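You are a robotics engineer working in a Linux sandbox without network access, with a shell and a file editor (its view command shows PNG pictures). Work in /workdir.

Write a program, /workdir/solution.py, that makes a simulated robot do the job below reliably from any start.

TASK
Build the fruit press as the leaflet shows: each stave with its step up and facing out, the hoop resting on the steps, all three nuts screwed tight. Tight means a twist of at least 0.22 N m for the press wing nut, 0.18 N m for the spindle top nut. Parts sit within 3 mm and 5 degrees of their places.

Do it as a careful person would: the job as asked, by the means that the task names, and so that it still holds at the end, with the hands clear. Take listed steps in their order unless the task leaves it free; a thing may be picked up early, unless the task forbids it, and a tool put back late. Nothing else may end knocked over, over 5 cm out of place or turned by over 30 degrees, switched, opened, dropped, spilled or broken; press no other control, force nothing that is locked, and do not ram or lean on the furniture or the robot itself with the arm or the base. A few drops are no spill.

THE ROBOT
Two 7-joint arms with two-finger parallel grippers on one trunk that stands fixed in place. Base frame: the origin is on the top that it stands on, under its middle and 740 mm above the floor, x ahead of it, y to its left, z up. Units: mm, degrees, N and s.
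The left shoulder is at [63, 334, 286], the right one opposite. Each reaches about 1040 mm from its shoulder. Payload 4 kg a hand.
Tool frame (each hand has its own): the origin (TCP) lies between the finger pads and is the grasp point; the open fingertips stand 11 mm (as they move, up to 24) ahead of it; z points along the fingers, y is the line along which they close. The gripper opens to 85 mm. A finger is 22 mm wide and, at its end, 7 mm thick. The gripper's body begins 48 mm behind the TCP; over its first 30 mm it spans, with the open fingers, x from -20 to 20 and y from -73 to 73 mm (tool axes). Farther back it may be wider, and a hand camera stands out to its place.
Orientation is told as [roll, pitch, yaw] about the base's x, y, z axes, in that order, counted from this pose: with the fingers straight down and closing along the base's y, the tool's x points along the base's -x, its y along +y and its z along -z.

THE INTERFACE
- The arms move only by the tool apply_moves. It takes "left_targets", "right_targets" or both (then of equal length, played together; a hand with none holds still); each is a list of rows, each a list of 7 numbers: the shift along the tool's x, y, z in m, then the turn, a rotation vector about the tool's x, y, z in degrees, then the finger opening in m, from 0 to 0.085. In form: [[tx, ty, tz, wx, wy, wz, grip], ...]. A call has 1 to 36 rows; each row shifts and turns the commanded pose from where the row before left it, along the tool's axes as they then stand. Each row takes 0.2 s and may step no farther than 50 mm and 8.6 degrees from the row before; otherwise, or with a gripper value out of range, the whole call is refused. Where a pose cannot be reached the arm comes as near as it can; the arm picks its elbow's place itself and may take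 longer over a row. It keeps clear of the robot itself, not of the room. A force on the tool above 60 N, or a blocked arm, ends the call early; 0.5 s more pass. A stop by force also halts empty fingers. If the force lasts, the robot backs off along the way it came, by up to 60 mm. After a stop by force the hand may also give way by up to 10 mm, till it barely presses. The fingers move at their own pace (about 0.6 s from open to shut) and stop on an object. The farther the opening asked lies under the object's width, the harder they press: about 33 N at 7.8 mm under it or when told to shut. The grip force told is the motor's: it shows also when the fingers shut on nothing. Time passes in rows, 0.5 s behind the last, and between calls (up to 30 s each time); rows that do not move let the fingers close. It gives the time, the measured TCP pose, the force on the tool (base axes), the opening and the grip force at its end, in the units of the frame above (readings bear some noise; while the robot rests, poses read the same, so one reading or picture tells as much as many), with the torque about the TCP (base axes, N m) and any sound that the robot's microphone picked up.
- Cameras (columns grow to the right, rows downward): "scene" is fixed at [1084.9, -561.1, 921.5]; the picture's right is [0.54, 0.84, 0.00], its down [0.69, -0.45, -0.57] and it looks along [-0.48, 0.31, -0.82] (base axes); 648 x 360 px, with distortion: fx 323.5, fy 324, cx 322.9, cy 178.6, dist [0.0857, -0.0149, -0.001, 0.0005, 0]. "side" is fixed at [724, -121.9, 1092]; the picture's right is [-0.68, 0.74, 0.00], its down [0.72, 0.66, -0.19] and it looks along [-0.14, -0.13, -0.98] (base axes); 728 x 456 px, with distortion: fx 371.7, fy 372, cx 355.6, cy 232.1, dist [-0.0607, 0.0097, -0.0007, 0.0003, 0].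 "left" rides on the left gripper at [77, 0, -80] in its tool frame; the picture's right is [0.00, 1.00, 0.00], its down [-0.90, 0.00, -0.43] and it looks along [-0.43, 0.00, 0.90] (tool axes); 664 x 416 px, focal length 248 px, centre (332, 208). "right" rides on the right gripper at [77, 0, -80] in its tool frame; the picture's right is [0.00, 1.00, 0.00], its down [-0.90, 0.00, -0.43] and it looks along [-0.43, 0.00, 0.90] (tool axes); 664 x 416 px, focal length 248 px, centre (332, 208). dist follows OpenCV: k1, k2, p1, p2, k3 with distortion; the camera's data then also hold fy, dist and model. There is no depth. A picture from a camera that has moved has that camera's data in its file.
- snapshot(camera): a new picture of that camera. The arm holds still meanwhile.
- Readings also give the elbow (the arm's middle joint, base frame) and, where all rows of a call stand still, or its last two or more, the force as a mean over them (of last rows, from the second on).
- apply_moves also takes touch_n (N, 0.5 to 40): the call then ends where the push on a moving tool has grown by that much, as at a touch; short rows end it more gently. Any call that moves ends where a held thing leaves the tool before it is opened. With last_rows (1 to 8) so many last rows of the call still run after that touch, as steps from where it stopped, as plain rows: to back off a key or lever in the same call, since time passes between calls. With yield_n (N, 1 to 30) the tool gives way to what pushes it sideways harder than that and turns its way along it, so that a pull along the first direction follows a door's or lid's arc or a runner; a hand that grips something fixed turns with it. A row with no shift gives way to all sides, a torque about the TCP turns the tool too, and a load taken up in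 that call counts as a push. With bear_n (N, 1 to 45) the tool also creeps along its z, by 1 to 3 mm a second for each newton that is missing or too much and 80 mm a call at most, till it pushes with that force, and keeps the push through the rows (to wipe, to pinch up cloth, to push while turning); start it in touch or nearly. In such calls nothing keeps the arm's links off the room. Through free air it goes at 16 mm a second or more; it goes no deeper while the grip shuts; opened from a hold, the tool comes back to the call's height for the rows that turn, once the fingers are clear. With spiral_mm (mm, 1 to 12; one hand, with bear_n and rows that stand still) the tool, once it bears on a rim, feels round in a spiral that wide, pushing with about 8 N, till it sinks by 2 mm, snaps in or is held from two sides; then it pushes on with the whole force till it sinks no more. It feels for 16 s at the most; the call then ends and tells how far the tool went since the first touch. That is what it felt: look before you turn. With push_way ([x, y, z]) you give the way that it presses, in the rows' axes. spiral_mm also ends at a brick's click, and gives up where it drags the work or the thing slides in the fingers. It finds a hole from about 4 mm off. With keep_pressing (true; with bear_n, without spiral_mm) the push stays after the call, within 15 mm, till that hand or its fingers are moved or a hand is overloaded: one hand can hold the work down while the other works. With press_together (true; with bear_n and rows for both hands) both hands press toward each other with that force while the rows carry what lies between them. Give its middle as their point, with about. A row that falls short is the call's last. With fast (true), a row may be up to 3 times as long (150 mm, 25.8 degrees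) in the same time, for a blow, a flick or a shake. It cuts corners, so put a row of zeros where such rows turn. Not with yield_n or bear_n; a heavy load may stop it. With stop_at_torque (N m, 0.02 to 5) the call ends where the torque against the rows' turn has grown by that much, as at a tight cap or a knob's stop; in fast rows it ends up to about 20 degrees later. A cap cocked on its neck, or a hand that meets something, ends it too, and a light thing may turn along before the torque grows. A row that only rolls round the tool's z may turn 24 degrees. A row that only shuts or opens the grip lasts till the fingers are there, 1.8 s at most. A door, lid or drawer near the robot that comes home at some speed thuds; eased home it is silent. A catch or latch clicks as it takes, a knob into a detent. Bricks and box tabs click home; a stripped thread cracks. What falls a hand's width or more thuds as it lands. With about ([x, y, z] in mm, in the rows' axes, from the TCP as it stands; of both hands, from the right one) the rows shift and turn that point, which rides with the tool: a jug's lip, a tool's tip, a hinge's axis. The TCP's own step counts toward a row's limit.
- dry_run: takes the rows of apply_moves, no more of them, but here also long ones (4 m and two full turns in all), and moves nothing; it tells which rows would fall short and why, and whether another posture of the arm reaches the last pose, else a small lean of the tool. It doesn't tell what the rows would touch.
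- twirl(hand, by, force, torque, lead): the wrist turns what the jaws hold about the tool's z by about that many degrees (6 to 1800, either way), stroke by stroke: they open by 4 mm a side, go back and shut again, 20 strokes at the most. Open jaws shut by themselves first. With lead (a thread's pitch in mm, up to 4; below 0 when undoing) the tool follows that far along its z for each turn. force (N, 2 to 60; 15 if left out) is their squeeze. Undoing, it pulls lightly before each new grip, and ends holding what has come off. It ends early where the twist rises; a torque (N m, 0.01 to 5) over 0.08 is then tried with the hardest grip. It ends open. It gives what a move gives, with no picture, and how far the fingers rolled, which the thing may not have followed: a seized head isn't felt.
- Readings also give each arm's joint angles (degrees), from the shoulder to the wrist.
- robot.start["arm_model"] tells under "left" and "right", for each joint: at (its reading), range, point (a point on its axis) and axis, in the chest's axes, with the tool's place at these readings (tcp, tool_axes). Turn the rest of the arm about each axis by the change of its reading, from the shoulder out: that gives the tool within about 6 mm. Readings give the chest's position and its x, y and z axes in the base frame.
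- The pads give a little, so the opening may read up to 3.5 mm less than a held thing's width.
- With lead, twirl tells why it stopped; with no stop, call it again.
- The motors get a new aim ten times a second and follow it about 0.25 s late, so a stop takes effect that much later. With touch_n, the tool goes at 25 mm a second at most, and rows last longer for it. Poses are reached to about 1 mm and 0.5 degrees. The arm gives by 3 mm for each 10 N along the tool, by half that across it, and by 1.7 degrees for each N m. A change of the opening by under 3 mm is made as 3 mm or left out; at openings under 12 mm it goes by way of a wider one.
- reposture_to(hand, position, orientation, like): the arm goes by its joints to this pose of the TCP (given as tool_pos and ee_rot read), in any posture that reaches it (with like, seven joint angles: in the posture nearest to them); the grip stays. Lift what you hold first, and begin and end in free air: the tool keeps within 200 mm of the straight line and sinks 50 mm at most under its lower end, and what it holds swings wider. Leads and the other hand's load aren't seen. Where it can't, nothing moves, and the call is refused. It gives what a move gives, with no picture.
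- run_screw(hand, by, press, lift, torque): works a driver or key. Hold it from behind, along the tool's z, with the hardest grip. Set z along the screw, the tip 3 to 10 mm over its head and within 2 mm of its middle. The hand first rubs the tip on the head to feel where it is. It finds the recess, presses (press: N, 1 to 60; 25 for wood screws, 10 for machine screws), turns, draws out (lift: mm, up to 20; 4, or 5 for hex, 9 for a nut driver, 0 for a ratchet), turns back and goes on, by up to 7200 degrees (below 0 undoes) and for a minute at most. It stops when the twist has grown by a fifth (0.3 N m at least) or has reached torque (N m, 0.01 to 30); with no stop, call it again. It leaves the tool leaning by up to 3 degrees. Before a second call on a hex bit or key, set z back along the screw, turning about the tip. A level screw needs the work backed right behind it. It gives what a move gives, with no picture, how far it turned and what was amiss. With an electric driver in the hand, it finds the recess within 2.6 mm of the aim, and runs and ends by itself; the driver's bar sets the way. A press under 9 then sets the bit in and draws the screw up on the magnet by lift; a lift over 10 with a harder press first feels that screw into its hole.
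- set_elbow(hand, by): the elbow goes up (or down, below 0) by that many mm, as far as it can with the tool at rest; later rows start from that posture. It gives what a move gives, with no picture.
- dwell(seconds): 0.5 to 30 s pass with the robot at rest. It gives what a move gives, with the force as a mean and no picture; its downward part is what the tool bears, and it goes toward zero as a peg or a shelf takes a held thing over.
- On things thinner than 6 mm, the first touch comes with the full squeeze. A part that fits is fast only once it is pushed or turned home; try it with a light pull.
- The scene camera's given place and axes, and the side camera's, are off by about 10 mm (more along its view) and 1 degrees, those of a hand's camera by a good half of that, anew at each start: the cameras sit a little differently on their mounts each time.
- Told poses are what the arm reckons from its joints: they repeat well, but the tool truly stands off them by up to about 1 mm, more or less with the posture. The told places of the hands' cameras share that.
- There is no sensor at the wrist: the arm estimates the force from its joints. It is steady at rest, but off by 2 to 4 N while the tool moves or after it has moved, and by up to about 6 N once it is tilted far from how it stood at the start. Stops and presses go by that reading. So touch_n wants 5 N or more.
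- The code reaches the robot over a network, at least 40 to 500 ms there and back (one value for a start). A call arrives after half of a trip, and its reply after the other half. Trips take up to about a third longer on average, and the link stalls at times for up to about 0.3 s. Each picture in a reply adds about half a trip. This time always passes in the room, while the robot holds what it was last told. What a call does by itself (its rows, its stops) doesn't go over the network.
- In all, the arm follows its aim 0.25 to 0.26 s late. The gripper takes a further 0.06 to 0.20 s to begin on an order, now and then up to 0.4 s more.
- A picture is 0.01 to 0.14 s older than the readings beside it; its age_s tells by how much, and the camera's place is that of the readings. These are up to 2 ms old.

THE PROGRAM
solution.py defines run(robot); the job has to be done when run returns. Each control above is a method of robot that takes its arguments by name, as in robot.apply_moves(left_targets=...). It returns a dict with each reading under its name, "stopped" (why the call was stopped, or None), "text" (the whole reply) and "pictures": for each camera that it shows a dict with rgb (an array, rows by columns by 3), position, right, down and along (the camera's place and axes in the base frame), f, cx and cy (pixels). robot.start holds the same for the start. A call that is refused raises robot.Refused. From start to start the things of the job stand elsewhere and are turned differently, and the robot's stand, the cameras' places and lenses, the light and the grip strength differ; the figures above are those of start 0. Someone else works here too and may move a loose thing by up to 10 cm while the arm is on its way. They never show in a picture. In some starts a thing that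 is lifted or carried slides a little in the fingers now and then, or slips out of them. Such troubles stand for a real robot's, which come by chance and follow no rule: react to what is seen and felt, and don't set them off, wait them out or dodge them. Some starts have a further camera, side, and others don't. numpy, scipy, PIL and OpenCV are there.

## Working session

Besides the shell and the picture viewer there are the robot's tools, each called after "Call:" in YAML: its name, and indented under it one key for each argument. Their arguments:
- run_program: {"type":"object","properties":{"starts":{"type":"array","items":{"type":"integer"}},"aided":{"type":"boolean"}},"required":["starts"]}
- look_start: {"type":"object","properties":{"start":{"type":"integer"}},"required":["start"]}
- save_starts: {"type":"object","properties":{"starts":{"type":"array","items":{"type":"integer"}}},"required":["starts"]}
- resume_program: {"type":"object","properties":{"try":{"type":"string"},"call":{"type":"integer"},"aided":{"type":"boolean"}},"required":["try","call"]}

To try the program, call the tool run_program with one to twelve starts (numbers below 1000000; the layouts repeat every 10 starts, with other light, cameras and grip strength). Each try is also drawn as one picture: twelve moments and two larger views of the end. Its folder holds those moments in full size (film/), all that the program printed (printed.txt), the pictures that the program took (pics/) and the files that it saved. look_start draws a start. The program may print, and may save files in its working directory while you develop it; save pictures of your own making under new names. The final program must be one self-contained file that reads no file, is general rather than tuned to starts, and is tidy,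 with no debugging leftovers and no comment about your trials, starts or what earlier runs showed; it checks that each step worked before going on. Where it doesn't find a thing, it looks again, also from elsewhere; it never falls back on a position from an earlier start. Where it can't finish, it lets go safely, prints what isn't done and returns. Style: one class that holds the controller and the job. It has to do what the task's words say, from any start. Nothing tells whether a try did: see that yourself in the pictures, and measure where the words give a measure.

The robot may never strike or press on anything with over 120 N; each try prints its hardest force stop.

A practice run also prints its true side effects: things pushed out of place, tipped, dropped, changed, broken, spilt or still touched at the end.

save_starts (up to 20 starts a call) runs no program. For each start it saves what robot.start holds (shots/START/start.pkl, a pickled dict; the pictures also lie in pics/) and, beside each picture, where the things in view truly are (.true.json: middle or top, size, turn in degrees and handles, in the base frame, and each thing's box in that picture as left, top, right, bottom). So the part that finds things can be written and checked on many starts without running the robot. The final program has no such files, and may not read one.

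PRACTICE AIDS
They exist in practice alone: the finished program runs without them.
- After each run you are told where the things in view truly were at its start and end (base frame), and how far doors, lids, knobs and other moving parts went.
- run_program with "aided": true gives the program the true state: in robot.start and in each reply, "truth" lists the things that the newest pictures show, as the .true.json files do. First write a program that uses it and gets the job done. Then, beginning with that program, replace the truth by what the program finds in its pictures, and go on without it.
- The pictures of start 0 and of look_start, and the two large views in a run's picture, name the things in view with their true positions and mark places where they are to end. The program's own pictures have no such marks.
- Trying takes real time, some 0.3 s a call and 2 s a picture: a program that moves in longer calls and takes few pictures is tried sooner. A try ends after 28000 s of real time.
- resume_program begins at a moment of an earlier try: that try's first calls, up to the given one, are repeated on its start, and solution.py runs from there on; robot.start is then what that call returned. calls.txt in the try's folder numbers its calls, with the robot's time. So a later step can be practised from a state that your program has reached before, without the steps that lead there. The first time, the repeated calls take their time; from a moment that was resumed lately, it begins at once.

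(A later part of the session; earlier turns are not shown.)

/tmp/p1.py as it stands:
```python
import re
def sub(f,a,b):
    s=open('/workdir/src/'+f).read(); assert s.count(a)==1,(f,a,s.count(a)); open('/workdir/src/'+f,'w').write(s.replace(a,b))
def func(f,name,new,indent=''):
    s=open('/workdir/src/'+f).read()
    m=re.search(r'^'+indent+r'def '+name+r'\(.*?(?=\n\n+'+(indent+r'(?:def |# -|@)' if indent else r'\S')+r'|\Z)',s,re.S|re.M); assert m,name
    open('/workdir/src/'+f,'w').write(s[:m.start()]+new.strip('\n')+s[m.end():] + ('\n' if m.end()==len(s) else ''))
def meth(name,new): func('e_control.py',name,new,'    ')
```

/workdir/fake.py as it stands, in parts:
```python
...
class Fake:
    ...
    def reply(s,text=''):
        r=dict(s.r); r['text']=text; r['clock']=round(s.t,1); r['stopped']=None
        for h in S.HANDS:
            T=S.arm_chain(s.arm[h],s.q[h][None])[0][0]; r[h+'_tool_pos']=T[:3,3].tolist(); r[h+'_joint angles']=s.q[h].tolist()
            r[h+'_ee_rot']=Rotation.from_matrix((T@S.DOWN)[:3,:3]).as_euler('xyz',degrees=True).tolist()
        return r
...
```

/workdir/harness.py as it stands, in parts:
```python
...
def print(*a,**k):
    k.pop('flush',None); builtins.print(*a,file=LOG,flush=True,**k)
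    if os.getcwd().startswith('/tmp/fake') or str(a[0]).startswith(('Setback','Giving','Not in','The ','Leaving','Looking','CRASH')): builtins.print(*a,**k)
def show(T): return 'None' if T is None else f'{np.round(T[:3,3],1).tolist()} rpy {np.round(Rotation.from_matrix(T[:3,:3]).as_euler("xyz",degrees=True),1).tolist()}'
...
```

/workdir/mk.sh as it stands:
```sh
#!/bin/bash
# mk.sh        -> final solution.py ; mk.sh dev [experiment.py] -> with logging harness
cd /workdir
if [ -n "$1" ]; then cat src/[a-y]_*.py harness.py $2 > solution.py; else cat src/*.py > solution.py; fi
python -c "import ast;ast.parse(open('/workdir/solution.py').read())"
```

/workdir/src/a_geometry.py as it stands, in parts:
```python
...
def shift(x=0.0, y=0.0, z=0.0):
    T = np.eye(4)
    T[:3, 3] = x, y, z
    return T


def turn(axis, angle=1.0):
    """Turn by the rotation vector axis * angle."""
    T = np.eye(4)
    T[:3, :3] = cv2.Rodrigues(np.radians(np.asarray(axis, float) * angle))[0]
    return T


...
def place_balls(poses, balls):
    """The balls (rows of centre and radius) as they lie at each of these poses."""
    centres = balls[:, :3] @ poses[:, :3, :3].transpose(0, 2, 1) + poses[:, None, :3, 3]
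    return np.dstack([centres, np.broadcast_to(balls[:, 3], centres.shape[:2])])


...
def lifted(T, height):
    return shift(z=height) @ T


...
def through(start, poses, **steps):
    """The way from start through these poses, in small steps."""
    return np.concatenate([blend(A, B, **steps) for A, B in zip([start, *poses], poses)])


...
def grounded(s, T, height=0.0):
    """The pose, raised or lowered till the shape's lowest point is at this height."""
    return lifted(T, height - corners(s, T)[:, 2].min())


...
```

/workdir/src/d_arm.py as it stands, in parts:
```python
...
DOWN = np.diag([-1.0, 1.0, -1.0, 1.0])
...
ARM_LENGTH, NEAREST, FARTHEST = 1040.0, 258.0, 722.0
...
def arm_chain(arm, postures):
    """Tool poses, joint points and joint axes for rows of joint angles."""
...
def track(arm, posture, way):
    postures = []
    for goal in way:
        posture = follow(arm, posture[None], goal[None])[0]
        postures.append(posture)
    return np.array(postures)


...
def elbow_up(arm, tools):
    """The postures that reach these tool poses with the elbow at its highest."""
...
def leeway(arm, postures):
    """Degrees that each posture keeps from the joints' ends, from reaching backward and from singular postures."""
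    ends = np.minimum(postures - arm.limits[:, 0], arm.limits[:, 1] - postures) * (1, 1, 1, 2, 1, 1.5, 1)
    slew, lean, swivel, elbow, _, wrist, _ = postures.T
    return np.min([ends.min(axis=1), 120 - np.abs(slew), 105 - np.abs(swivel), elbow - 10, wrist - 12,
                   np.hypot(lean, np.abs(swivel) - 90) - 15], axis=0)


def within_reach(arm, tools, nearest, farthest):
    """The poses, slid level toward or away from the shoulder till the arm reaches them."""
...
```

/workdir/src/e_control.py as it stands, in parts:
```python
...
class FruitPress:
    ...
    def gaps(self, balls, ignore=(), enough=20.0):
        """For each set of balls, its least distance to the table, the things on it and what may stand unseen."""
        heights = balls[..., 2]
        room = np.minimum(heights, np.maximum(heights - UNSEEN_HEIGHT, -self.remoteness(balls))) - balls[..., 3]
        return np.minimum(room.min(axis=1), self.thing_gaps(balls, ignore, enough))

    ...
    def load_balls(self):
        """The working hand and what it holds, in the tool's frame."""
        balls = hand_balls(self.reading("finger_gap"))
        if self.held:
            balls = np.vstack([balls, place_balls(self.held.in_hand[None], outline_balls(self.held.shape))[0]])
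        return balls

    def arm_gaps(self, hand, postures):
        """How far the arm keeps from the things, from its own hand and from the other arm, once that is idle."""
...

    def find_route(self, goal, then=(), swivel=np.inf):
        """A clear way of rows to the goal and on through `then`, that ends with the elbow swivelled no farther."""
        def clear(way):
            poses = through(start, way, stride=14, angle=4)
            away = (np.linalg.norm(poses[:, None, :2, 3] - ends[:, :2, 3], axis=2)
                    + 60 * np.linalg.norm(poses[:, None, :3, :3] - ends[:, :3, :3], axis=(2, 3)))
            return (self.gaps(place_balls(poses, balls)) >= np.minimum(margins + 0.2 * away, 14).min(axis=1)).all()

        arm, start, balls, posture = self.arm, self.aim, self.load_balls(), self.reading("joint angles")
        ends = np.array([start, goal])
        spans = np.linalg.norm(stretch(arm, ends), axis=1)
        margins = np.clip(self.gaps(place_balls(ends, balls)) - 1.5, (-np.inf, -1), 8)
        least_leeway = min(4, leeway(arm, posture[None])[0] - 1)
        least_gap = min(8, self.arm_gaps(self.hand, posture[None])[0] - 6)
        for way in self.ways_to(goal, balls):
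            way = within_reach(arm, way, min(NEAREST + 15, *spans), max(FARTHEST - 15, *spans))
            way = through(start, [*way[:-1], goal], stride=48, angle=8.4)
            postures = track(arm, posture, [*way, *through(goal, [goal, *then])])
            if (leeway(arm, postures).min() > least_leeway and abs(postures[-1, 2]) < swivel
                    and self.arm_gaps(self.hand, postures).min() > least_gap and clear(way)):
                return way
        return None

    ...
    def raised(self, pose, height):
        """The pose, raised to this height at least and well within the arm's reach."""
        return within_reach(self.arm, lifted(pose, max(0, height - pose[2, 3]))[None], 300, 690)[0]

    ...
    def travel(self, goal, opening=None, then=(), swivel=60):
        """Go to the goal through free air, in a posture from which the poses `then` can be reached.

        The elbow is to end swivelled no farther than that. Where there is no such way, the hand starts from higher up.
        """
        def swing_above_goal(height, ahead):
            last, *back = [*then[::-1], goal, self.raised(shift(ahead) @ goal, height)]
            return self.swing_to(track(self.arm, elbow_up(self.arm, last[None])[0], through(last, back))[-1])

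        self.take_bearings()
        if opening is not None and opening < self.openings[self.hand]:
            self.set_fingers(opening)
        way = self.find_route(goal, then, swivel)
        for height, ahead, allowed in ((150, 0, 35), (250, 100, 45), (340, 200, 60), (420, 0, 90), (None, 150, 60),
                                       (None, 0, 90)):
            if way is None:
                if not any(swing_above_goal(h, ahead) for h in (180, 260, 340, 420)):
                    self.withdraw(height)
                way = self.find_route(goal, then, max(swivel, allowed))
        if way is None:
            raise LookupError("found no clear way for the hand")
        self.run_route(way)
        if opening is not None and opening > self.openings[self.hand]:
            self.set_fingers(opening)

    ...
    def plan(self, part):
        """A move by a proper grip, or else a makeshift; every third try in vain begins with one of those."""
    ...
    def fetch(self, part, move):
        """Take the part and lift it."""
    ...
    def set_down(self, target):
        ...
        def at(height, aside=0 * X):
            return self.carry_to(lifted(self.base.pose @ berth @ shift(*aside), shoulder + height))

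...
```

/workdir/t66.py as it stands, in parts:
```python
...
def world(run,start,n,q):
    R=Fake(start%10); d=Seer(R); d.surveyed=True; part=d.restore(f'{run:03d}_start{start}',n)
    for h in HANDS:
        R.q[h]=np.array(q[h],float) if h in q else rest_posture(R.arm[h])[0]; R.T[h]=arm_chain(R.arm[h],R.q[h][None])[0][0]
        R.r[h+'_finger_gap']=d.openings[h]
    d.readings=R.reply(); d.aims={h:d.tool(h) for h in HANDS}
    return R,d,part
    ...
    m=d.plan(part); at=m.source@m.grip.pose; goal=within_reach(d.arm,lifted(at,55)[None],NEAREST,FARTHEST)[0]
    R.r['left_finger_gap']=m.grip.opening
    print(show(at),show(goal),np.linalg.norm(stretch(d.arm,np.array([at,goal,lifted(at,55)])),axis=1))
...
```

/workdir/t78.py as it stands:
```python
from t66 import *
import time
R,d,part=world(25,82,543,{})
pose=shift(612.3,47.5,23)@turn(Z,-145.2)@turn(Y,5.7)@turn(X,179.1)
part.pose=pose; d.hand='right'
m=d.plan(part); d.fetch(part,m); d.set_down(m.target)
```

```bash
cd /workdir; sed -n '617,660p;936,962p' runs/025_start85/log.txt | cut -c1-250
```

```text
PLAN wing nut left final False score -2.4 w18.0R grip [18.1, 16.5, 13.8] rpy [70.3, 21.1, 128.9] tilt 30->30 to [343.7, 58.0, 15.2] rpy [90.9, -20.3, 50.6] 19.0s
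#292 t596.0 r change_to.travel 24 at [ 388.5 -564.9  400.2] [  0.2   0.  145. ] F [ 0.1  0.6 -1.5] Tz 0.13 gap 85.2 0.0 J [-57  14 -29  75   7  93  -6]
#293 t598.1 r change_to.swing_to at [ 387.5 -565.2  400.1] [  0.1  -0.1 145. ] F [ 1.3  0.3 -2.1] Tz 0.08 gap 85.2 0.0 J [-36  12   0  75   0  92   1]
#294 t599.5 l travel.set_fingers 1 at [387.6 564.9 400.1] [  -0.2    0.1 -144.9] F [-0.2  0.8  0.1] Tz -0.17 gap 26.4 0.1 J [-32  12   4  76  -1  92   1]
#295 t606.3 l travel.swing_to at [ 104.2 -216.2  419.3] [  -8.4  -28.7 -153. ] F [-1.6  0.4 -0.9] Tz 0.05 gap 26.4 0.0 J [  69   36   -2   43  -30  105 -102]
#296 t608.3 l travel.swing_to at [ 194.2 -230.4  340.1] [  -8.4  -28.9 -152.9] F [-0.7  1.4  0.4] Tz 0.08 gap 26.4 0.2 J [ 61  44  -1  43 -28 102 -91]
#297 t610.3 l approach.travel 7 at [ 148.5 -335.1   93.9] [  -8.4  -28.8 -153. ] F [-1.4 -0.5  0. ] Tz -0.07 gap 26.4 0.0 J [ 69  66  -1  42 -28  79 -87]
#298 snap v098
      approach wing nut 0.60 n450 by [0.1, -0.1, -1.1] [-1.0, 0.2, -0.0]
      refit wing nut 0.71 n150 by [1.0, -0.0, -0.1] [-0.2, -0.2, 0.1]
#299 t613.3 l fetch.grasp 4 10 at [ 150.8 -333.4   37.6] [  -7.4  -29.5 -152.9] F [-1.8  1.1 -0.2] Tz 0.11 gap 26.4 0.1 J [ 68  69  -2  47 -29  72 -83]
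#300 t614.2 l squeeze.set_fingers 1 at [ 151.1 -333.5   39.1] [  -7.5  -29.6 -152.9] F [-1.   1.3  2.3] Tz 0.02 gap 14.8 27.7 J [ 68  69  -2  47 -29  72 -83]
#301 t615.2 l advance.fetch 2 at [ 150.7 -333.6   68.2] [  -7.4  -29.4 -153. ] F [-0.5  1.  -1.1] Tz -0.11 gap 14.8 27.9 J [ 68  66  -2  46 -29  75 -84]
#302 snap v099
      check_hold wing nut 0.46 n62 by [-0.1, 0.3, 0.0] [0.1, 0.1, -0.0]
      slid? 0.65 in tool [-2.5, 0.5, 4.2] [-5.1, -0.3, 2.7]
Setback with the wing nut: found no clear way for the hand.
#303 t642.8 l recover.rise 2 at [ 151.  -333.4   97.9] [  -7.4  -29.4 -153. ] F [-2.2  0.6 -1.4] Tz 0.0 gap 14.8 27.6 J [ 68  64  -2  45 -29  78 -86]
#304 t644.0 l set_down.travel 1 at [ 156.2 -335.1   71.5] [ -13.8  -29.1 -150.3] F [-0.3  0.2 -1. ] Tz -0.01 gap 14.8 27.5 J [ 68  73  -2  32 -28  87 -90]
#305 snap v100
      check_hold wing nut 0.59 n60 by [-0.1, 0.6, -1.0] [0.1, 0.1, -0.0]
      slid? 0.66 in tool [0.1, -0.4, 1.8] [0.2, 0.5, 0.0]
      slid? 0.64 in tool [-0.3, -0.1, 2.6] [-1.6, 0.5, 1.0]
      refit rack 0.34 n125 by [1.7, -0.4, 0.0] [0.0, 0.0, 0.2]
#306 t646.5 l recover.set_down 2 6 at [ 158.4 -336.1   38.7] [ -13.8  -28.7 -149.8] F [-1.1  1.1  2.3] Tz 0.14 gap 14.8 27.4 J [ 68  75  -2  32 -28  85 -89]
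#307 t647.4 l let_go.set_fingers 1 at [ 158.3 -336.1   38.2] [ -13.8  -28.7 -149.8] F [-1.5  1.   0.6] Tz 0.08 gap 26.4 0.0 J [ 68  75  -2  32 -28  84 -89]
#308 t648.4 l let_go.rise 2 at [ 157.9 -335.9   78.2] [ -13.8  -28.6 -149.8] F [-1.2  1.6 -0.3] Tz 0.14 gap 26.4 0.0 J [ 68  72  -2  31 -28  88 -91]
#309 t656.2 l peek.travel 33 at [ 192.7 -347.1   68.1] [-23.4  18.1 -38.1] F [-0.4  1.   0.2] Tz 0.03 gap 26.4 0.0 J [ 54  76 -51  37  20  76 138]
#310 t657.4 l travel.set_fingers 1 at [ 192.2 -346.9   68.6] [-23.4  18.1 -38.1] F [-0.5  1.7 -0.6] Tz 0.04 gap 85.2 0.1 J [ 54  76 -51  37  20  76 138]
#311 snap v101
#312 t659.9 l travel.withdraw 3 at [ 184.4 -327.9  149.3] [-23.3  18.1 -38. ] F [-1.1  0.8 -0.4] Tz 0.07 gap 85.2 0.0 J [ 52  68 -52  42  18  80 134]
#313 t662.0 l travel.withdraw 3 at [ 173.3 -302.   250.9] [-23.5  17.8 -37.9] F [-0.8  1.4 -0.5] Tz -0.02 gap 85.2 0.0 J [ 51  59 -54  42  16  86 130]
#314 t669.0 l change_to.travel 32 at [387.6 564.4 401.8] [  -0.3    0.  -144.9] F [-0.5 -0.2  1.1] Tz -0.03 gap 85.2 0.0 J [-29  12   9  76  -2  93   2]
#315 t670.0 l change_to.swing_to at [387.4 564.4 400.7] [  -0.3    0.  -144.9] F [-0.7  0.3  0.9] Tz -0.09 gap 85.2 0.0 J [-33  12   3  76   0  92   1]
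#316 t673.6 r peek.travel 15 at [ 192.5 -337.    67.9] [23.2 18.3 37.5] F [ 1.5  0.8 -0.8] Tz 0.46 gap 85.2 0.1 J [  -5   31    7  137   -9   41 -126]
#317 snap v102
      recognise wing nut 0.61 n281 by [3.0, 0.0, -1.0] [-0.6, 0.6, 2.9]
      match wing nut near [142, -342, 17] 27t 0.58 n278 [137.5, -335.8, 15.6] rpy [89.9, -17.3, 55.0] 1.1s
      match wing nut near [146, -342, 16] 16t 0.59 n278 [137.5, -335.8, 15.7] rpy [90.1, -18.1, 54.8] 0.9s
      match wing nut near [142, -342, 17] 954t 0.59 n280 [137.4, -335.8, 15.8] rpy [90.4, -18.1, 54.8] 10.2s
      match wing nut near [146, -342, 16] 16t 0.59 n278 [137.5, -335.8, 15.7] rpy [90.0, -18.0, 54.8] 0.9s
EXAMINED wing nut True [137.5, -335.7, 16.7] rpy [90.2, -18.5, 54.1]
PLAN wing nut left final False score 0.2 w18.0R grip [16.1, 18.8, 9.5] rpy [81.4, 22.7, 139.8] tilt 20->20 to [361.3, 53.3, 9.7] rpy [90.2, -18.5, -80.9] 23.1s
#318 t695.5 r change_to.travel 15 at [ 386.7 -565.5  401.1] [ -0.1  -0.2 145.2] F [ 0.9  0.3 -0.8] Tz 0.23 gap 85.2 0.0 J [-34  12   3  75  -1  93   2]
PLAN wing nut left final False score -1.3 w16.0R grip [-0.1, 21.1, -5.6] rpy [178.4, 18.5, -91.6] tilt 40->40 to [366.5, 44.3, 19.2] rpy [121.4, -0.1, 152.7] 21.6s
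#503 t1118.3 l travel.set_fingers 1 at [ 133.1 -252.3   79.4] [   0.2  -30.4 -150. ] F [-0.5  0.7  1.4] Tz -0.06 gap 23.6 0.0 J [ 73  49   9  85 -49  54 -64]
#504 t1120.2 l travel.withdraw 2 at [ 133.5 -252.9  150.2] [   0.3  -30.4 -150. ] F [-0.5  1.5  0.4] Tz -0.04 gap 23.6 0.1 J [ 74  43  11  82 -45  61 -71]
#505 t1122.1 l travel.withdraw 3 at [ 134.1 -253.6  250.3] [   0.3  -30.3 -149.9] F [-1.   1.8 -0.2] Tz 0.07 gap 23.6 0.1 J [ 74  36  13  74 -40  72 -81]
#506 t1130.1 l travel.withdraw 22 at [390.3 563.6 400.8] [  -0.1   -0.4 -145.4] F [0.  0.1 0. ] Tz -0.07 gap 23.6 0.0 J [  8  18  63  76 -16  96  18]
#507 t1134.2 l withdraw.swing_to at [387.1 564.9 400.3] [   0.    -0.2 -144.9] F [-0.4  0.1  1.5] Tz -0.11 gap 23.6 0.2 J [-35  12   2  75   0  93   1]
Setback with the wing nut: found no clear way for the hand.
PLAN wing nut left final False score -1.9 w18.0R grip [-10.1, 22.6, -4.9] rpy [133.8, 15.2, -103.5] tilt 50->50 to [342.9, 55.7, 14.2] rpy [121.4, -0.1, 62.7] 12.4s
#508 t1146.2 l travel.withdraw 1 at [387.2 564.8 400. ] [   0.    -0.3 -144.9] F [-0.4  0.3  1.4] Tz -0.12 gap 23.6 0.0 J [-35  12   2  75   0  93   1]
#509 t1147.4 l travel.withdraw 1 at [387.2 564.8 400. ] [   0.    -0.3 -144.9] F [-0.4  0.2  1.5] Tz -0.13 gap 23.6 0.2 J [-35  12   2  75   0  93   1]
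#510 t1148.6 l travel.withdraw 1 at [387.2 564.8 400. ] [   0.    -0.3 -144.9] F [-0.4  0.3  1.4] Tz -0.12 gap 23.6 0.1 J [-35  12   2  75   0  93   1]
#511 t1149.9 l travel.withdraw 1 at [387.4 565.  419.9] [   0.    -0.1 -144.9] F [-0.9  0.   1.7] Tz -0.16 gap 23.6 0.0 J [-34  12   2  72   0  96   1]
#512 t1151.3 l withdraw.swing_to at [387.2 564.8 400.7] [   0.    -0.2 -144.9] F [0.3 0.6 1.6] Tz -0.1 gap 23.6 0.0 J [-34  12   2  75   0  93   1]
#513 t1152.5 l withdraw.swing_to at [387.3 564.9 400.5] [   0.    -0.2 -144.9] F [-0.1  0.4  1.5] Tz -0.11 gap 23.6 0.0 J [-34  12   2  75   0  92   1]
Setback with the wing nut: found no clear way for the hand.
PLAN wing nut left final False score -2.2 w18.0R grip [-5.8, 25.2, -2.9] rpy [-132.6, -19.8, 65.9] tilt 40->40 to [342.9, 55.7, 14.2] rpy [121.4, -0.1, 62.7] 11.5s
#514 t1165.1 l travel.withdraw 1 at [387.3 564.9 400.5] [   0.    -0.2 -144.9] F [0.  0.4 1.5] Tz -0.11 gap 23.6 0.1 J [-34  12   2  75   0  92   1]
#515 t1166.5 l travel.withdraw 1 at [387.3 564.9 400.5] [   0.    -0.2 -144.9] F [0.  0.5 1.5] Tz -0.11 gap 23.6 0.1 J [-34  12   2  75   0  92   1]
#516 t1167.9 l travel.withdraw 1 at [387.3 564.9 400.5] [   0.    -0.2 -144.9] F [0.  0.4 1.6] Tz -0.11 gap 23.6 0.2 J [-34  12   2  75   0  92   1]
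#517 t1169.3 l travel.withdraw 1 at [387.4 564.8 419.6] [   0.    -0.1 -144.9] F [-0.2  0.7  0.3] Tz -0.22 gap 23.6 0.0 J [-34  12   2  72   0  96   1]
#518 t1170.8 l withdraw.swing_to at [387.3 564.9 400.3] [   0.    -0.2 -144.9] F [0.  0.6 2. ] Tz -0.1 gap 23.6 0.1 J [-34  12   2  75   0  93   1]
#519 t1172.2 l withdraw.swing_to at [387.3 564.9 400.3] [   0.    -0.2 -144.9] F [0.  0.7 2.1] Tz -0.1 gap 23.6 0.0 J [-34  12   2  75   0  92   1]
Setback with the wing nut: found no clear way for the hand.
#520 t1173.6 l overview.withdraw 1 at [387.3 564.9 400.2] [   0.    -0.2 -144.9] F [0.  0.7 2. ] Tz -0.1 gap 23.6 0.0 J [-34  12   2  75   0  92   1]
#521 t1178.5 l overview.travel 20 at [ 188.3 -116.1  382.3] [ -0.1  25.6 179.9] F [0.8 0.6 2.7] Tz -0.1 gap 23.6 0.1 J [  61   25  -48   75   43   96 -106]
#522 t1180.2 l travel.set_fingers 1 at [ 188.5 -116.   382.4] [ -0.1  25.6 179.9] F [0.7 0.6 2.9] Tz -0.1 gap 85.2 0.0 J [  61   25  -48   75   43   96 -106]
#523 snap v131
```

```bash
cd /workdir; export OMP_NUM_THREADS=1; ls runs/025_start85/*.pkl | tr '\n' ' '; sed -n '925,935p' runs/025_start85/log.txt | cut -c1-200; cat > t79.py <<'E'
from t66 import *
import time
R,d,part=world(25,85,498,{}) if os.path.exists('/workdir/runs/025_start85/at498.pkl') else (None,)*3
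E

```

```text
runs/025_start85/at110.pkl runs/025_start85/at126.pkl runs/025_start85/at140.pkl runs/025_start85/at154.pkl runs/025_start85/at170.pkl runs/025_start85/at184.pkl runs/025_start85/at200.pkl runs/025_start85/at220.pkl runs/025_start85/at237.pkl runs/025_start85/at257.pkl runs/025_start85/at272.pkl runs/025_start85/at286.pkl runs/025_start85/at29.pkl runs/025_start85/at308.pkl runs/025_start85/at334.pkl runs/025_start85/at351.pkl runs/025_start85/at368.pkl runs/025_start85/at421.pkl runs/025_start85/at463.pkl runs/025_start85/at485.pkl runs/025_start85/at497.pkl runs/025_start85/at507.pkl runs/025_start85/at513.pkl runs/025_start85/at519.pkl runs/025_start85/at52.pkl runs/025_start85/at575.pkl runs/025_start85/at592.pkl runs/025_start85/at609.pkl runs/025_start85/at627.pkl runs/025_start85/at67.pkl runs/025_start85/at674.pkl runs/025_start85/at711.pkl runs/025_start85/at729.pkl runs/025_start85/at751.pkl runs/025_start85/at768.pkl runs/025_start85/at813.pkl runs/025_start85/at82.pkl runs/025_start85/at96.pkl #498 t1096.7 l peek.travel 14 at [ 139.3 -225.3   70. ] [19.   6.9 96.5] F [-0.3  0.6  2.3] Tz -0.19 gap 24.0 0.1 J [ 65  48 -10  86 -18  46  25]
#499 t1098.0 l travel.set_fingers 1 at [ 139.5 -224.4   68.9] [18.9  7.  96.4] F [-0.6  0.5  1.4] Tz -0.19 gap 85.2 0.1 J [ 65  48 -10  86 -18  46  25]
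#500 snap v129
#501 t1102.6 l peek.travel 17 at [ 133.1 -252.3   79.5] [   0.3  -30.4 -149.9] F [-0.6  0.7  1.4] Tz -0.07 gap 85.2 0.0 J [ 73  49   9  85 -49  54 -64]
#502 snap v130
      recognise wing nut 0.59 n290 by [1.3, 0.8, -1.3] [-0.2, -0.2, -2.6]
      match wing nut near [122, -259, 8] 27t 0.35 n300 [131.3, -254.9, 12.5] rpy [109.5, 6.3, -68.4] 0.5s
      match wing nut near [122, -258, 9] 16t 0.59 n290 [131.0, -255.2, 11.9] rpy [121.4, -0.1, -72.3] 0.5s
      match wing nut near [122, -259, 8] 954t 0.59 n290 [131.0, -255.2, 11.9] rpy [-121.5, -0.2, 107.6] 2.9s
      match wing nut near [123, -258, 7] 16t 0.59 n290 [131.0, -255.2, 12.0] rpy [-121.5, 0.1, 107.7] 0.3s
EXAMINED wing nut True [131.0, -255.2, 13.2] rpy [121.4, -0.1, -72.3]
```

```bash
cd /workdir; export OMP_NUM_THREADS=1; cat > t79.py <<'E'
from t66 import *
import time
R,d,part=world(25,85,507,{}); d.hand='left'; print(show(part.pose))
for k in range(2):
  m=d.plan(part); at=m.source@m.grip.pose; goal=within_reach(d.arm,lifted(at,55)[None],NEAREST,FARTHEST)[0]; d.dead_ends[m.hand].append(at)
  R.r['left_finger_gap']=m.grip.opening; d.readings=R.reply()
  print(show(at@DOWN),show(goal@DOWN))
  B=d.load_balls()
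  print('gaps up',d.gaps(place_balls(np.array([lifted(at,h) for h in range(0,300,15)]),B)).round())
  print('gaps back',d.gaps(place_balls(np.array([goal@shift(z=-h) for h in range(0,300,15)]),B)).round())
  for h in (180,260,340,420):
   for ahead in (0,100,200):
    last,*back=[at,goal,d.raised(shift(ahead)@goal,h)]; P=track(d.arm,elbow_up(d.arm,at[None])[0],through(last,back)); print(h,ahead,show(back[-1]@DOWN),P[-1].round(),'gaps',d.arm_gaps('left',P).round(),'leeway',leeway(d.arm,P).min().round())
    Q=np.linspace(R.q['left'],P[-1],40); print('    swing arm',d.arm_gaps('left',Q).min().round(),'hand',d.gaps(place_balls(arm_chain(d.arm,Q)[0],B),enough=30).min().round())
E
python t79.py 2>&1 | cut -c1-250
```

```text
[131.0, -255.2, 13.2] rpy [121.4, -0.1, -72.3]
PLAN wing nut left final False score -1.0 w16.0R grip [4.3, 21.7, -4.0] rpy [158.5, -19.5, 98.4] tilt 40->40 to [278.6, 54.4, 14.2] rpy [121.4, -0.1, -72.3] 13.4s
[124.7, -261.7, 33.9] rpy [-12.3, -38.4, -172.5] [124.7, -261.7, 88.9] rpy [-12.3, -38.4, -172.5]
gaps up [ 1.  7.  7.  6.  5.  4.  4.  3.  2.  2.  1.  0. -1. -1. -2. -3. -3. -4. -5. -5.]
gaps back [ 5.  9. 15. 20. 20. 20. 20. 20. 20. 20. 20. 20. 20. 20. 20. 20. 20. 20. 20. 20.]
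180 0 [120.7, -251.7, 180.0] rpy [-12.3, -38.4, -172.5] [ 67.  61.  -0.  43. -32. 100. -70.] gaps [30. 30. 30. 30. 30.] leeway 26.0
    swing arm 30.0 hand 7.0
180 100 [198.0, -214.3, 180.0] rpy [-12.3, -38.4, -172.5] [ 60.  61.   1.  43. -30. 104. -63.] gaps [30. 30. 30. 30. 30. 30.] leeway 20.0
    swing arm 30.0 hand 21.0
180 200 [261.4, -173.8, 180.0] rpy [-12.3, -38.4, -172.5] [ 54.  61.   2.  43. -28. 107. -57.] gaps [30. 30. 30. 30. 30. 30. 30.] leeway 15.0
    swing arm 30.0 hand 6.0
260 0 [112.9, -232.7, 260.0] rpy [-12.3, -38.4, -172.5] [ 67.  54.  -1.  43. -33. 105. -74.] gaps [30. 30. 30. 30. 30. 30. 21.] leeway 17.0
    swing arm 21.0 hand 8.0
260 100 [187.9, -196.5, 260.0] rpy [-12.3, -38.4, -172.5] [ 60.  54.   0.  43. -31. 110. -67.] gaps [30. 30. 30. 30. 30. 30. 30.] leeway 11.0
    swing arm 30.0 hand 30.0
260 200 [249.4, -157.2, 260.0] rpy [-12.3, -38.4, -172.5] [ 54.  54.   1.  43. -29. 113. -61.] gaps [30. 30. 30. 30. 30. 30. 30. 30.] leeway 6.0
    swing arm 30.0 hand 30.0
340 0 [101.1, -203.7, 340.0] rpy [-12.3, -38.4, -172.5] [ 67.  47.  -1.  43. -34. 111. -78.] gaps [30. 30. 30. 30. 30. 30. 24. 17. 19.] leeway 9.0
    swing arm 19.0 hand 19.0
340 100 [172.5, -169.1, 340.0] rpy [-12.3, -38.4, -172.5] [ 60.  47.  -0.  43. -32. 116. -71.] gaps [30. 30. 30. 30. 30. 30. 30. 30. 30.] leeway 2.0
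    swing arm 30.0 hand 30.0
340 200 [231.0, -131.7, 340.0] rpy [-12.3, -38.4, -172.5] [ 54.  47.   1.  43. -30. 119. -65.] gaps [30. 30. 30. 30. 30. 30. 30. 30. 30. 30.] leeway -3.0
    swing arm 30.0 hand 30.0
420 0 [84.5, -163.0, 420.0] rpy [-12.3, -38.4, -172.5] [ 67.  39.  -2.  43. -36. 117. -83.] gaps [30. 30. 30. 30. 30. 30. 30. 28. 30. 30. 30.] leeway -1.0
    swing arm 30.0 hand 30.0
420 100 [151.0, -130.9, 420.0] rpy [-12.3, -38.4, -172.5] [ 60.  39.  -1.  43. -34. 122. -76.] gaps [30. 30. 30. 30. 30. 30. 30. 30. 30. 30. 30.] leeway -7.0
    swing arm 30.0 hand 30.0
420 200 [205.4, -96.1, 420.0] rpy [-12.3, -38.4, -172.5] [ 54.  39.  -0.  42. -32. 126. -70.] gaps [30. 30. 30. 30. 30. 30. 30. 30. 30. 30. 30. 30.] leeway -13.0
    swing arm 30.0 hand 30.0
PLAN wing nut left final False score -1.3 w16.0R grip [-0.1, 21.1, -5.6] rpy [178.4, 18.5, -91.6] tilt 40->40 to [366.5, 44.3, 19.2] rpy [121.4, -0.1, 152.7] 12.7s
[125.0, -256.9, 34.1] rpy [0.0, 40.0, 19.6] [125.0, -256.9, 89.1] rpy [0.0, 40.0, 19.6]
gaps up [ 1.  8.  7.  7.  6.  5.  4.  4.  3.  2.  2.  1.  0. -0. -1. -1. -2. -3. -4. -4.]
gaps back [ 6. 14. 20. 20. 20. 20. 20. 20. 20. 20. 20. 20. 20. 20. 20. 20. 20. 20. 20. 20.]
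180 0 [125.0, -256.9, 180.0] rpy [0.0, 40.0, 19.6] [ 65.  47.   2.  73. -44.  72. 116.] gaps [30. 30. 30. 30. 30.] leeway 49.0
    swing arm 30.0 hand 2.0
180 100 [225.0, -256.9, 180.0] rpy [0.0, 40.0, 19.6] [ 57.  53.   4.  59. -42.  83. 117.] gaps [30. 30. 30. 30. 30. 30.] leeway 49.0
    swing arm 30.0 hand 14.0
180 200 [314.3, -244.4, 180.0] rpy [0.0, 40.0, 19.6] [ 50.  61.   5.  43. -41.  94. 117.] gaps [30. 30. 30. 30. 30. 30. 30. 30.] leeway 33.0
    swing arm 30.0 hand 6.0
260 0 [125.0, -256.9, 260.0] rpy [0.0, 40.0, 19.6] [ 65.  42.   3.  67. -42.  80. 108.] gaps [30. 30. 30. 30. 30. 27. 19.] leeway 49.0
    swing arm 19.0 hand -1.0
260 100 [225.0, -256.9, 260.0] rpy [0.0, 40.0, 19.6] [ 57.  49.   4.  52. -41.  92. 110.] gaps [30. 30. 30. 30. 30. 30. 30.] leeway 38.0
    swing arm 30.0 hand 30.0
260 200 [300.9, -228.9, 260.0] rpy [0.0, 40.0, 19.6] [ 50.  54.   5.  43. -41.  99. 112.] gaps [30. 30. 30. 30. 30. 30. 30. 30. 30.] leeway 26.0
    swing arm 30.0 hand 30.0
340 0 [125.0, -256.9, 340.0] rpy [0.0, 40.0, 19.6] [ 66.  39.   3.  57. -42.  90. 100.] gaps [30. 30. 30. 30. 30. 27. 15.  1. -3.] leeway 40.0
    swing arm -3.0 hand -5.0
340 100 [220.7, -250.6, 340.0] rpy [0.0, 40.0, 19.6] [ 57.  47.   4.  43. -42. 101. 102.] gaps [30. 30. 30. 30. 30. 30. 30. 30. 30.] leeway 25.0
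    swing arm 30.0 hand 30.0
340 200 [280.5, -205.1, 340.0] rpy [0.0, 40.0, 19.6] [ 50.  47.   4.  43. -41. 105. 108.] gaps [30. 30. 30. 30. 30. 30. 30. 30. 30. 30.] leeway 18.0
    swing arm 30.0 hand 30.0
420 0 [124.2, -255.3, 420.0] rpy [0.0, 40.0, 19.6] [ 65.  39.   3.  43. -43. 101.  90.] gaps [30. 30. 30. 30. 30. 28. 13.  0. -2. -2. -2.] leeway 24.0
    swing arm -2.0 hand 30.0
420 100 [196.3, -214.1, 420.0] rpy [0.0, 40.0, 19.6] [ 57.  39.   4.  43. -43. 106.  97.] gaps [30. 30. 30. 30. 30. 30. 30. 30. 30. 30. 30.] leeway 16.0
    swing arm 30.0 hand 30.0
420 200 [251.8, -171.9, 420.0] rpy [0.0, 40.0, 19.6] [ 50.  39.   4.  43. -42. 111. 103.] gaps [30. 30. 30. 30. 30. 30. 30. 30. 30. 30. 30. 30.] leeway 9.0
    swing arm 30.0 hand 30.0
```

```bash
cd /workdir; export OMP_NUM_THREADS=1; python - <<'E'
exec(open('/tmp/p1.py').read())
sub('e_control.py','''    def find_route(self, goal, then=(), swivel=np.inf):
        """A clear way of rows to the goal and on through `then`, that ends with the elbow swivelled no farther."""
''','''    def find_route(self, goal, then=(), swivel=np.inf, flare=0.2):
        """A clear way of rows to the goal and on through `then`, that ends with the elbow swivelled no farther.

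        The room that the hand needs grows by `flare` for each mm that it is from the ends of the way.
        """
''')
sub('e_control.py','''np.minimum(margins + 0.2 * away, 14).min(axis=1)).all()''','''np.minimum(margins + flare * away, 14).min(axis=1)).all()''')
sub('e_control.py','''                way = self.find_route(goal, then, max(swivel, allowed))
''','''                way = self.find_route(goal, then, max(swivel, allowed), 0.2 if allowed < 60 else 0.12)
''')
E
./mk.sh dev; python t78.py 2>&1 | cut -c1-200; cat > t79.py <<'E'
from t66 import *
import time
for k in range(3):
  R,d,part=world(25,85,507,{}); d.hand='left'
  if k: d.dead_ends['left']=list(ends)
  m=d.plan(part); ends=[*d.dead_ends['left'],m.source@m.grip.pose]
  try: d.fetch(part,m); d.set_down(m.target)
  except Exception as e: print('E',e)
R,d,part=world(25,85,286,{}); d.hand='left'; part.pose=shift(130,-335,15)@turn(Z,54)@turn(Y,-18.5)@turn(X,90); part.pose=grounded(part.shape,part.pose)
m=d.plan(part); d.fetch(part,m); d.set_down(m.target)
E
python t79.py 2>&1 | cut -c1-200 | grep -v snap
```

```text
PLAN wing nut right final False score -0.6 w20.0R grip [3.7, 6.7, -17.5] rpy [173.0, 46.6, -137.5] tilt 50->50 to [463.1, 50.5, 24.0] rpy [179.1, 5.7, -145.2] 13.7s
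#544 t0.9 r set_fingers.set_fingers 1 at [ 387.9 -564.9  400. ] [ -0.   0. 145.] F [0. 0. 0.] Tz 0.0 gap 28.0 0.0 J [-36  12   0  76   0  92   1]
#545 t0.9 r travel.swing_to at [604.1  49.7 340. ] [ -0.  -50.  -12.9] F [0. 0. 0.] Tz 0.0 gap 28.0 0.0 J [ 48  34 -10  74  59  65  88]
#546 t0.9 r travel.swing_to at [704.1  49.7 340. ] [  0.  -50.  -12.9] F [0. 0. 0.] Tz 0.0 gap 28.0 0.0 J [ 41  44 -11  56  58  64 100]
#547 t0.9 r travel.swing_to at [779.4  28.5 340. ] [  0.  -50.  -12.9] F [0. 0. 0.] Tz 0.0 gap 28.0 0.0 J [ 36  51 -13  42  56  64 111]
#548 t4.8 r approach.travel 16 at [604.1  49.7  95.2] [  0.  -50.  -12.9] F [0. 0. 0.] Tz 0.0 gap 28.0 0.0 J [52 53 -4 88 79 49 52]
#549 snap v000
#550 t6.3 r grasp.grasp 4 10 at [604.1  49.7  40.2] [ -0.  -50.  -12.9] F [0. 0. 0.] Tz 0.0 gap 28.0 0.0 J [53 59 -2 87 83 46 45]
#551 t7.2 r set_fingers.set_fingers 1 at [604.1  49.7  40.2] [ -0.  -50.  -12.9] F [0. 0. 0.] Tz 0.0 gap 20.0 33.0 J [53 59 -2 87 83 46 45]
#552 t8.3 r <module>.fetch 2 at [604.1  49.7  70.2] [ -0.  -50.  -12.9] F [0. 0. 0.] Tz 0.0 gap 20.0 33.0 J [52 56 -3 88 80 48 49]
#553 snap v001
CARRY wing nut 4 bow 0 0.3s [30, 31, 31, 31]
#554 t9.8 r set_down.travel 4 at [455.   52.6  71.2] [ -0.  -50.  -12.9] F [0. 0. 0.] Tz 0.0 gap 20.0 33.0 J [ 66  51  -5 103  78  55  33]
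#555 snap v002
#556 t10.9 r <module>.set_down 2 6 at [455.   52.6  38.2] [  0.  -50.  -12.9] F [0. 0. 0.] Tz 0.0 gap 20.0 33.0 J [ 66  55  -4 102  81  54  29]
#557 t11.8 r set_fingers.set_fingers 1 at [455.   52.6  38.2] [  0.  -50.  -12.9] F [0. 0. 0.] Tz 0.0 gap 28.0 0.0 J [ 66  55  -4 102  81  54  29]
#558 t12.9 r let_go.rise 2 at [455.   52.6  78.2] [  0.  -50.  -12.9] F [0. 0. 0.] Tz 0.0 gap 28.0 0.0 J [ 66  50  -5 103  78  55  34]
PLAN wing nut left final False score -1.0 w16.0R grip [4.3, 21.7, -4.0] rpy [158.5, -19.5, 98.4] tilt 40->40 to [278.6, 54.4, 14.2] rpy [121.4, -0.1, -72.3] 12.7s
#508 t7.1 l approach.travel 32 at [ 124.7 -261.7   88.9] [ -12.3  -38.4 -172.5] F [0. 0. 0.] Tz 0.0 gap 24.0 0.0 J [ 58  72 -33  42  -4  89 -78]
#510 t8.6 l grasp.grasp 4 10 at [ 124.7 -261.7   33.9] [ -12.3  -38.4 -172.5] F [0. 0. 0.] Tz 0.0 gap 24.0 0.0 J [ 58  76 -32  43  -3  85 -75]
#511 t9.5 l set_fingers.set_fingers 1 at [ 124.7 -261.7   33.9] [ -12.3  -38.4 -172.5] F [0. 0. 0.] Tz 0.0 gap 16.0 33.0 J [ 58  76 -32  43  -3  85 -75]
#512 t10.6 l <module>.fetch 2 at [ 124.7 -261.7   63.9] [ -12.3  -38.4 -172.5] F [0. 0. 0.] Tz 0.0 gap 16.0 33.0 J [ 58  74 -33  43  -3  87 -77]
CARRY wing nut 17 bow -69 1.5s [58, 86, 114, 114, 114, 114, 115, 115, 115, 115, 115, 115, 115, 115, 87, 59, 31]
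#514 t14.7 l set_down.travel 17 at [272.3  47.9  64.9] [ -12.3  -38.4 -172.5] F [0. 0. 0.] Tz 0.0 gap 16.0 33.0 J [ 20  56 -32  90   4  73 -53]
#516 t15.8 l <module>.set_down 2 6 at [272.3  47.9  31.9] [ -12.3  -38.4 -172.5] F [0. 0. 0.] Tz 0.0 gap 16.0 33.0 J [ 20  60 -31  90   5  69 -52]
#517 t16.7 l set_fingers.set_fingers 1 at [272.3  47.9  31.9] [ -12.3  -38.4 -172.5] F [0. 0. 0.] Tz 0.0 gap 24.0 0.0 J [ 20  60 -31  90   5  69 -52]
#518 t17.8 l let_go.rise 2 at [272.3  47.9  71.9] [ -12.3  -38.4 -172.5] F [0. 0. 0.] Tz 0.0 gap 24.0 0.0 J [ 20  56 -32  90   4  74 -53]
PLAN wing nut left final False score -1.3 w16.0R grip [-0.1, 21.1, -5.6] rpy [178.4, 18.5, -91.6] tilt 40->40 to [366.5, 44.3, 19.2] rpy [121.4, -0.1, 152.7] 12.7s
#508 t0.9 l travel.withdraw 1 at [387.7 564.9 400. ] [   0.    0. -145.] F [0. 0. 0.] Tz 0.0 gap 24.0 0.0 J [-36  12   0  76   0  92   1]
#509 t0.9 l travel.swing_to at [ 225.  -256.9  260. ] [-0.  40.  19.6] F [0. 0. 0.] Tz 0.0 gap 24.0 0.0 J [ 57  49   4  52 -41  92 110]
#510 t2.6 l approach.travel 5 at [ 125.  -256.9   89.1] [-0.  40.  19.6] F [0. 0. 0.] Tz 0.0 gap 24.0 0.0 J [ 64  54   1  77 -46  64 123]
#512 t4.1 l grasp.grasp 4 10 at [ 125.  -256.9   34.1] [ 0.  40.  19.6] F [0. 0. 0.] Tz 0.0 gap 24.0 0.0 J [ 64  59   0  77 -48  59 128]
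#513 t5.0 l set_fingers.set_fingers 1 at [ 125.  -256.9   34.1] [ 0.  40.  19.6] F [0. 0. 0.] Tz 0.0 gap 16.0 33.0 J [ 64  59   0  77 -48  59 128]
#514 t6.1 l <module>.fetch 2 at [ 125.  -256.9   64.1] [ 0.  40.  19.6] F [0. 0. 0.] Tz 0.0 gap 16.0 33.0 J [ 64  56   0  77 -47  62 125]
CARRY wing nut 3 bow 0 0.3s [59, 87, 116]
#516 t7.4 l travel.withdraw 3 at [ 125.  -256.9  150. ] [ 0.  40.  19.6] F [0. 0. 0.] Tz 0.0 gap 16.0 33.0 J [ 65  49   2  75 -45  69 118]
CARRY wing nut 3 bow 0 0.3s [149, 183, 216]
#517 t8.7 l travel.withdraw 3 at [ 125.  -256.9  250. ] [ 0.  40.  19.6] F [0. 0. 0.] Tz 0.0 gap 16.0 33.0 J [ 65  42   3  68 -42  79 109]
CARRY wing nut 25 bow 0 0.6s [221, 225, 230, 235, 241, 246, 252, 259, 265, 272, 278, 285, 292, 299, 306, 312, 319, 325, 332, 338, 344, 350, 355, 361, 367]
#518 t14.4 l travel.withdraw 25 at [387.7 564.9 400. ] [  -0.    0. -145.] F [0. 0. 0.] Tz 0.0 gap 16.0 33.0 J [ 10  19  67  77 -17  95  19]
#519 t14.4 l travel.swing_to at [369.6  49.7 420. ] [  -0.    40.  -115.4] F [0. 0. 0.] Tz 0.0 gap 16.0 33.0 J [  64   28   -1   62   34  114 -122]
CARRY wing nut 22 bow 0 0.1s [386, 347, 308, 269, 230, 192, 153, 114, 75, 36, 36, 36, 36, 36, 36, 36, 36, 36, 36, 36, 36, 36]
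#520 t19.5 l set_down.travel 22 at [369.6  49.7  70.1] [  -0.    40.  -115.4] F [0. 0. 0.] Tz 0.0 gap 16.0 33.0 J [  64   50    0   93   33   69 -150]
#522 t20.6 l <module>.set_down 2 6 at [369.6  49.7  37.1] [   0.    40.  -115.4] F [0. 0. 0.] Tz 0.0 gap 16.0 33.0 J [  64   53    0   93   34   65 -152]
#523 t21.5 l set_fingers.set_fingers 1 at [369.6  49.7  37.1] [   0.    40.  -115.4] F [0. 0. 0.] Tz 0.0 gap 24.0 0.0 J [  64   53    0   93   34   65 -152]
#524 t22.6 l let_go.rise 2 at [369.6  49.7  77.1] [   0.    40.  -115.4] F [0. 0. 0.] Tz 0.0 gap 24.0 0.0 J [  64   49    0   93   33   69 -149]
PLAN wing nut left final False score -1.9 w18.0R grip [-10.1, 22.6, -4.9] rpy [133.8, 15.2, -103.5] tilt 50->50 to [262.3, 49.2, 14.2] rpy [121.4, -0.1, 107.7] 12.4s
#508 t0.9 l travel.withdraw 1 at [387.7 564.9 400. ] [   0.    0. -145.] F [0. 0. 0.] Tz 0.0 gap 24.0 0.0 J [-36  12   0  76   0  92   1]
#509 t1.8 l travel.withdraw 1 at [387.7 564.9 400. ] [   0.    0. -145.] F [0. 0. 0.] Tz 0.0 gap 24.0 0.0 J [-36  12   0  76   0  92   1]
#510 t2.7 l travel.withdraw 1 at [387.7 564.9 400. ] [   0.    0. -145.] F [0. 0. 0.] Tz 0.0 gap 24.0 0.0 J [-36  12   0  76   0  92   1]
#511 t3.6 l travel.withdraw 1 at [387.7 564.9 420. ] [   0.    0. -145.] F [0. 0. 0.] Tz 0.0 gap 24.0 0.0 J [-36  12   0  72   0  96   1]
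#512 t3.6 l withdraw.swing_to at [387.7 564.9 400. ] [   0.    0. -145.] F [0. 0. 0.] Tz 0.0 gap 24.0 0.0 J [-36  12   0  76   0  92   1]
#513 t3.6 l withdraw.swing_to at [387.7 564.9 400. ] [   0.    0. -145.] F [0. 0. 0.] Tz 0.0 gap 24.0 0.0 J [-36  12   0  76   0  92   1]
E found no clear way for the hand
PLAN wing nut left final PUSH score -0.0 w0 grip [7.7, 27.2, 24.7] rpy [66.7, 65.3, 117.9] tilt 24->24 to [121.7, -287.7, 8.6] rpy [90.0, -18.5, 54.0] 15.2s
#287 t0.9 l set_fingers.set_fingers 1 at [387.7 564.9 400. ] [   0.    0. -145.] F [0. 0. 0.] Tz 0.0 gap 20.0 33.0 J [-36  12   0  76   0  92   1]
#288 t1.8 l travel.withdraw 1 at [387.7 564.9 400. ] [   0.    0. -145.] F [0. 0. 0.] Tz 0.0 gap 20.0 33.0 J [-36  12   0  76   0  92   1]
#289 t1.8 l travel.swing_to at [ 227.6 -305.4  260. ] [ 17.5 -16.7 162.4] F [0. 0. 0.] Tz 0.0 gap 20.0 33.0 J [ 65  50   2  43 -25  86 -47]
#290 t3.5 l approach.travel 5 at [ 149.2 -350.6   91.9] [ 17.5 -16.7 162.4] F [0. 0. 0.] Tz 0.0 gap 20.0 33.0 J [ 72  59   1  55 -27  63 -45]
#292 t5.0 l grasp.grasp 4 10 at [ 149.2 -350.6   36.9] [ 17.5 -16.7 162.4] F [0. 0. 0.] Tz 0.0 gap 0.0 0.0 J [ 72  63   0  57 -28  58 -43]
Traceback (most recent call last):
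  File "/workdir/t79.py", line 10, in <module>
    m=d.plan(part); d.fetch(part,m); d.set_down(m.target)
                    ~~~~~~~^^^^^^^^
  File "/workdir/solution.py", line 1929, in fetch
    if not self.grasp(at, grip):
           ~~~~~~~~~~^^^^^^^^^^
  File "/workdir/fake.py", line 42, in grasp
    def grasp(s,at,grip): s.robot.width=grip.width; return super().grasp(at,grip)
                                                           ~~~~~~~~~~~~~^^^^^^^^^
  File "/workdir/solution.py", line 1886, in grasp
    if arrived and self.squeeze(grip):
                   ~~~~~~~~~~~~^^^^^^
  File "/workdir/solution.py", line 1240, in squeeze
    shut = self.set_fingers(0 if grip.rough else max(grip.width - 11, 0))
                                 ^^^^^^^^^^
AttributeError: 'types.SimpleNamespace' object has no attribute 'rough'
```

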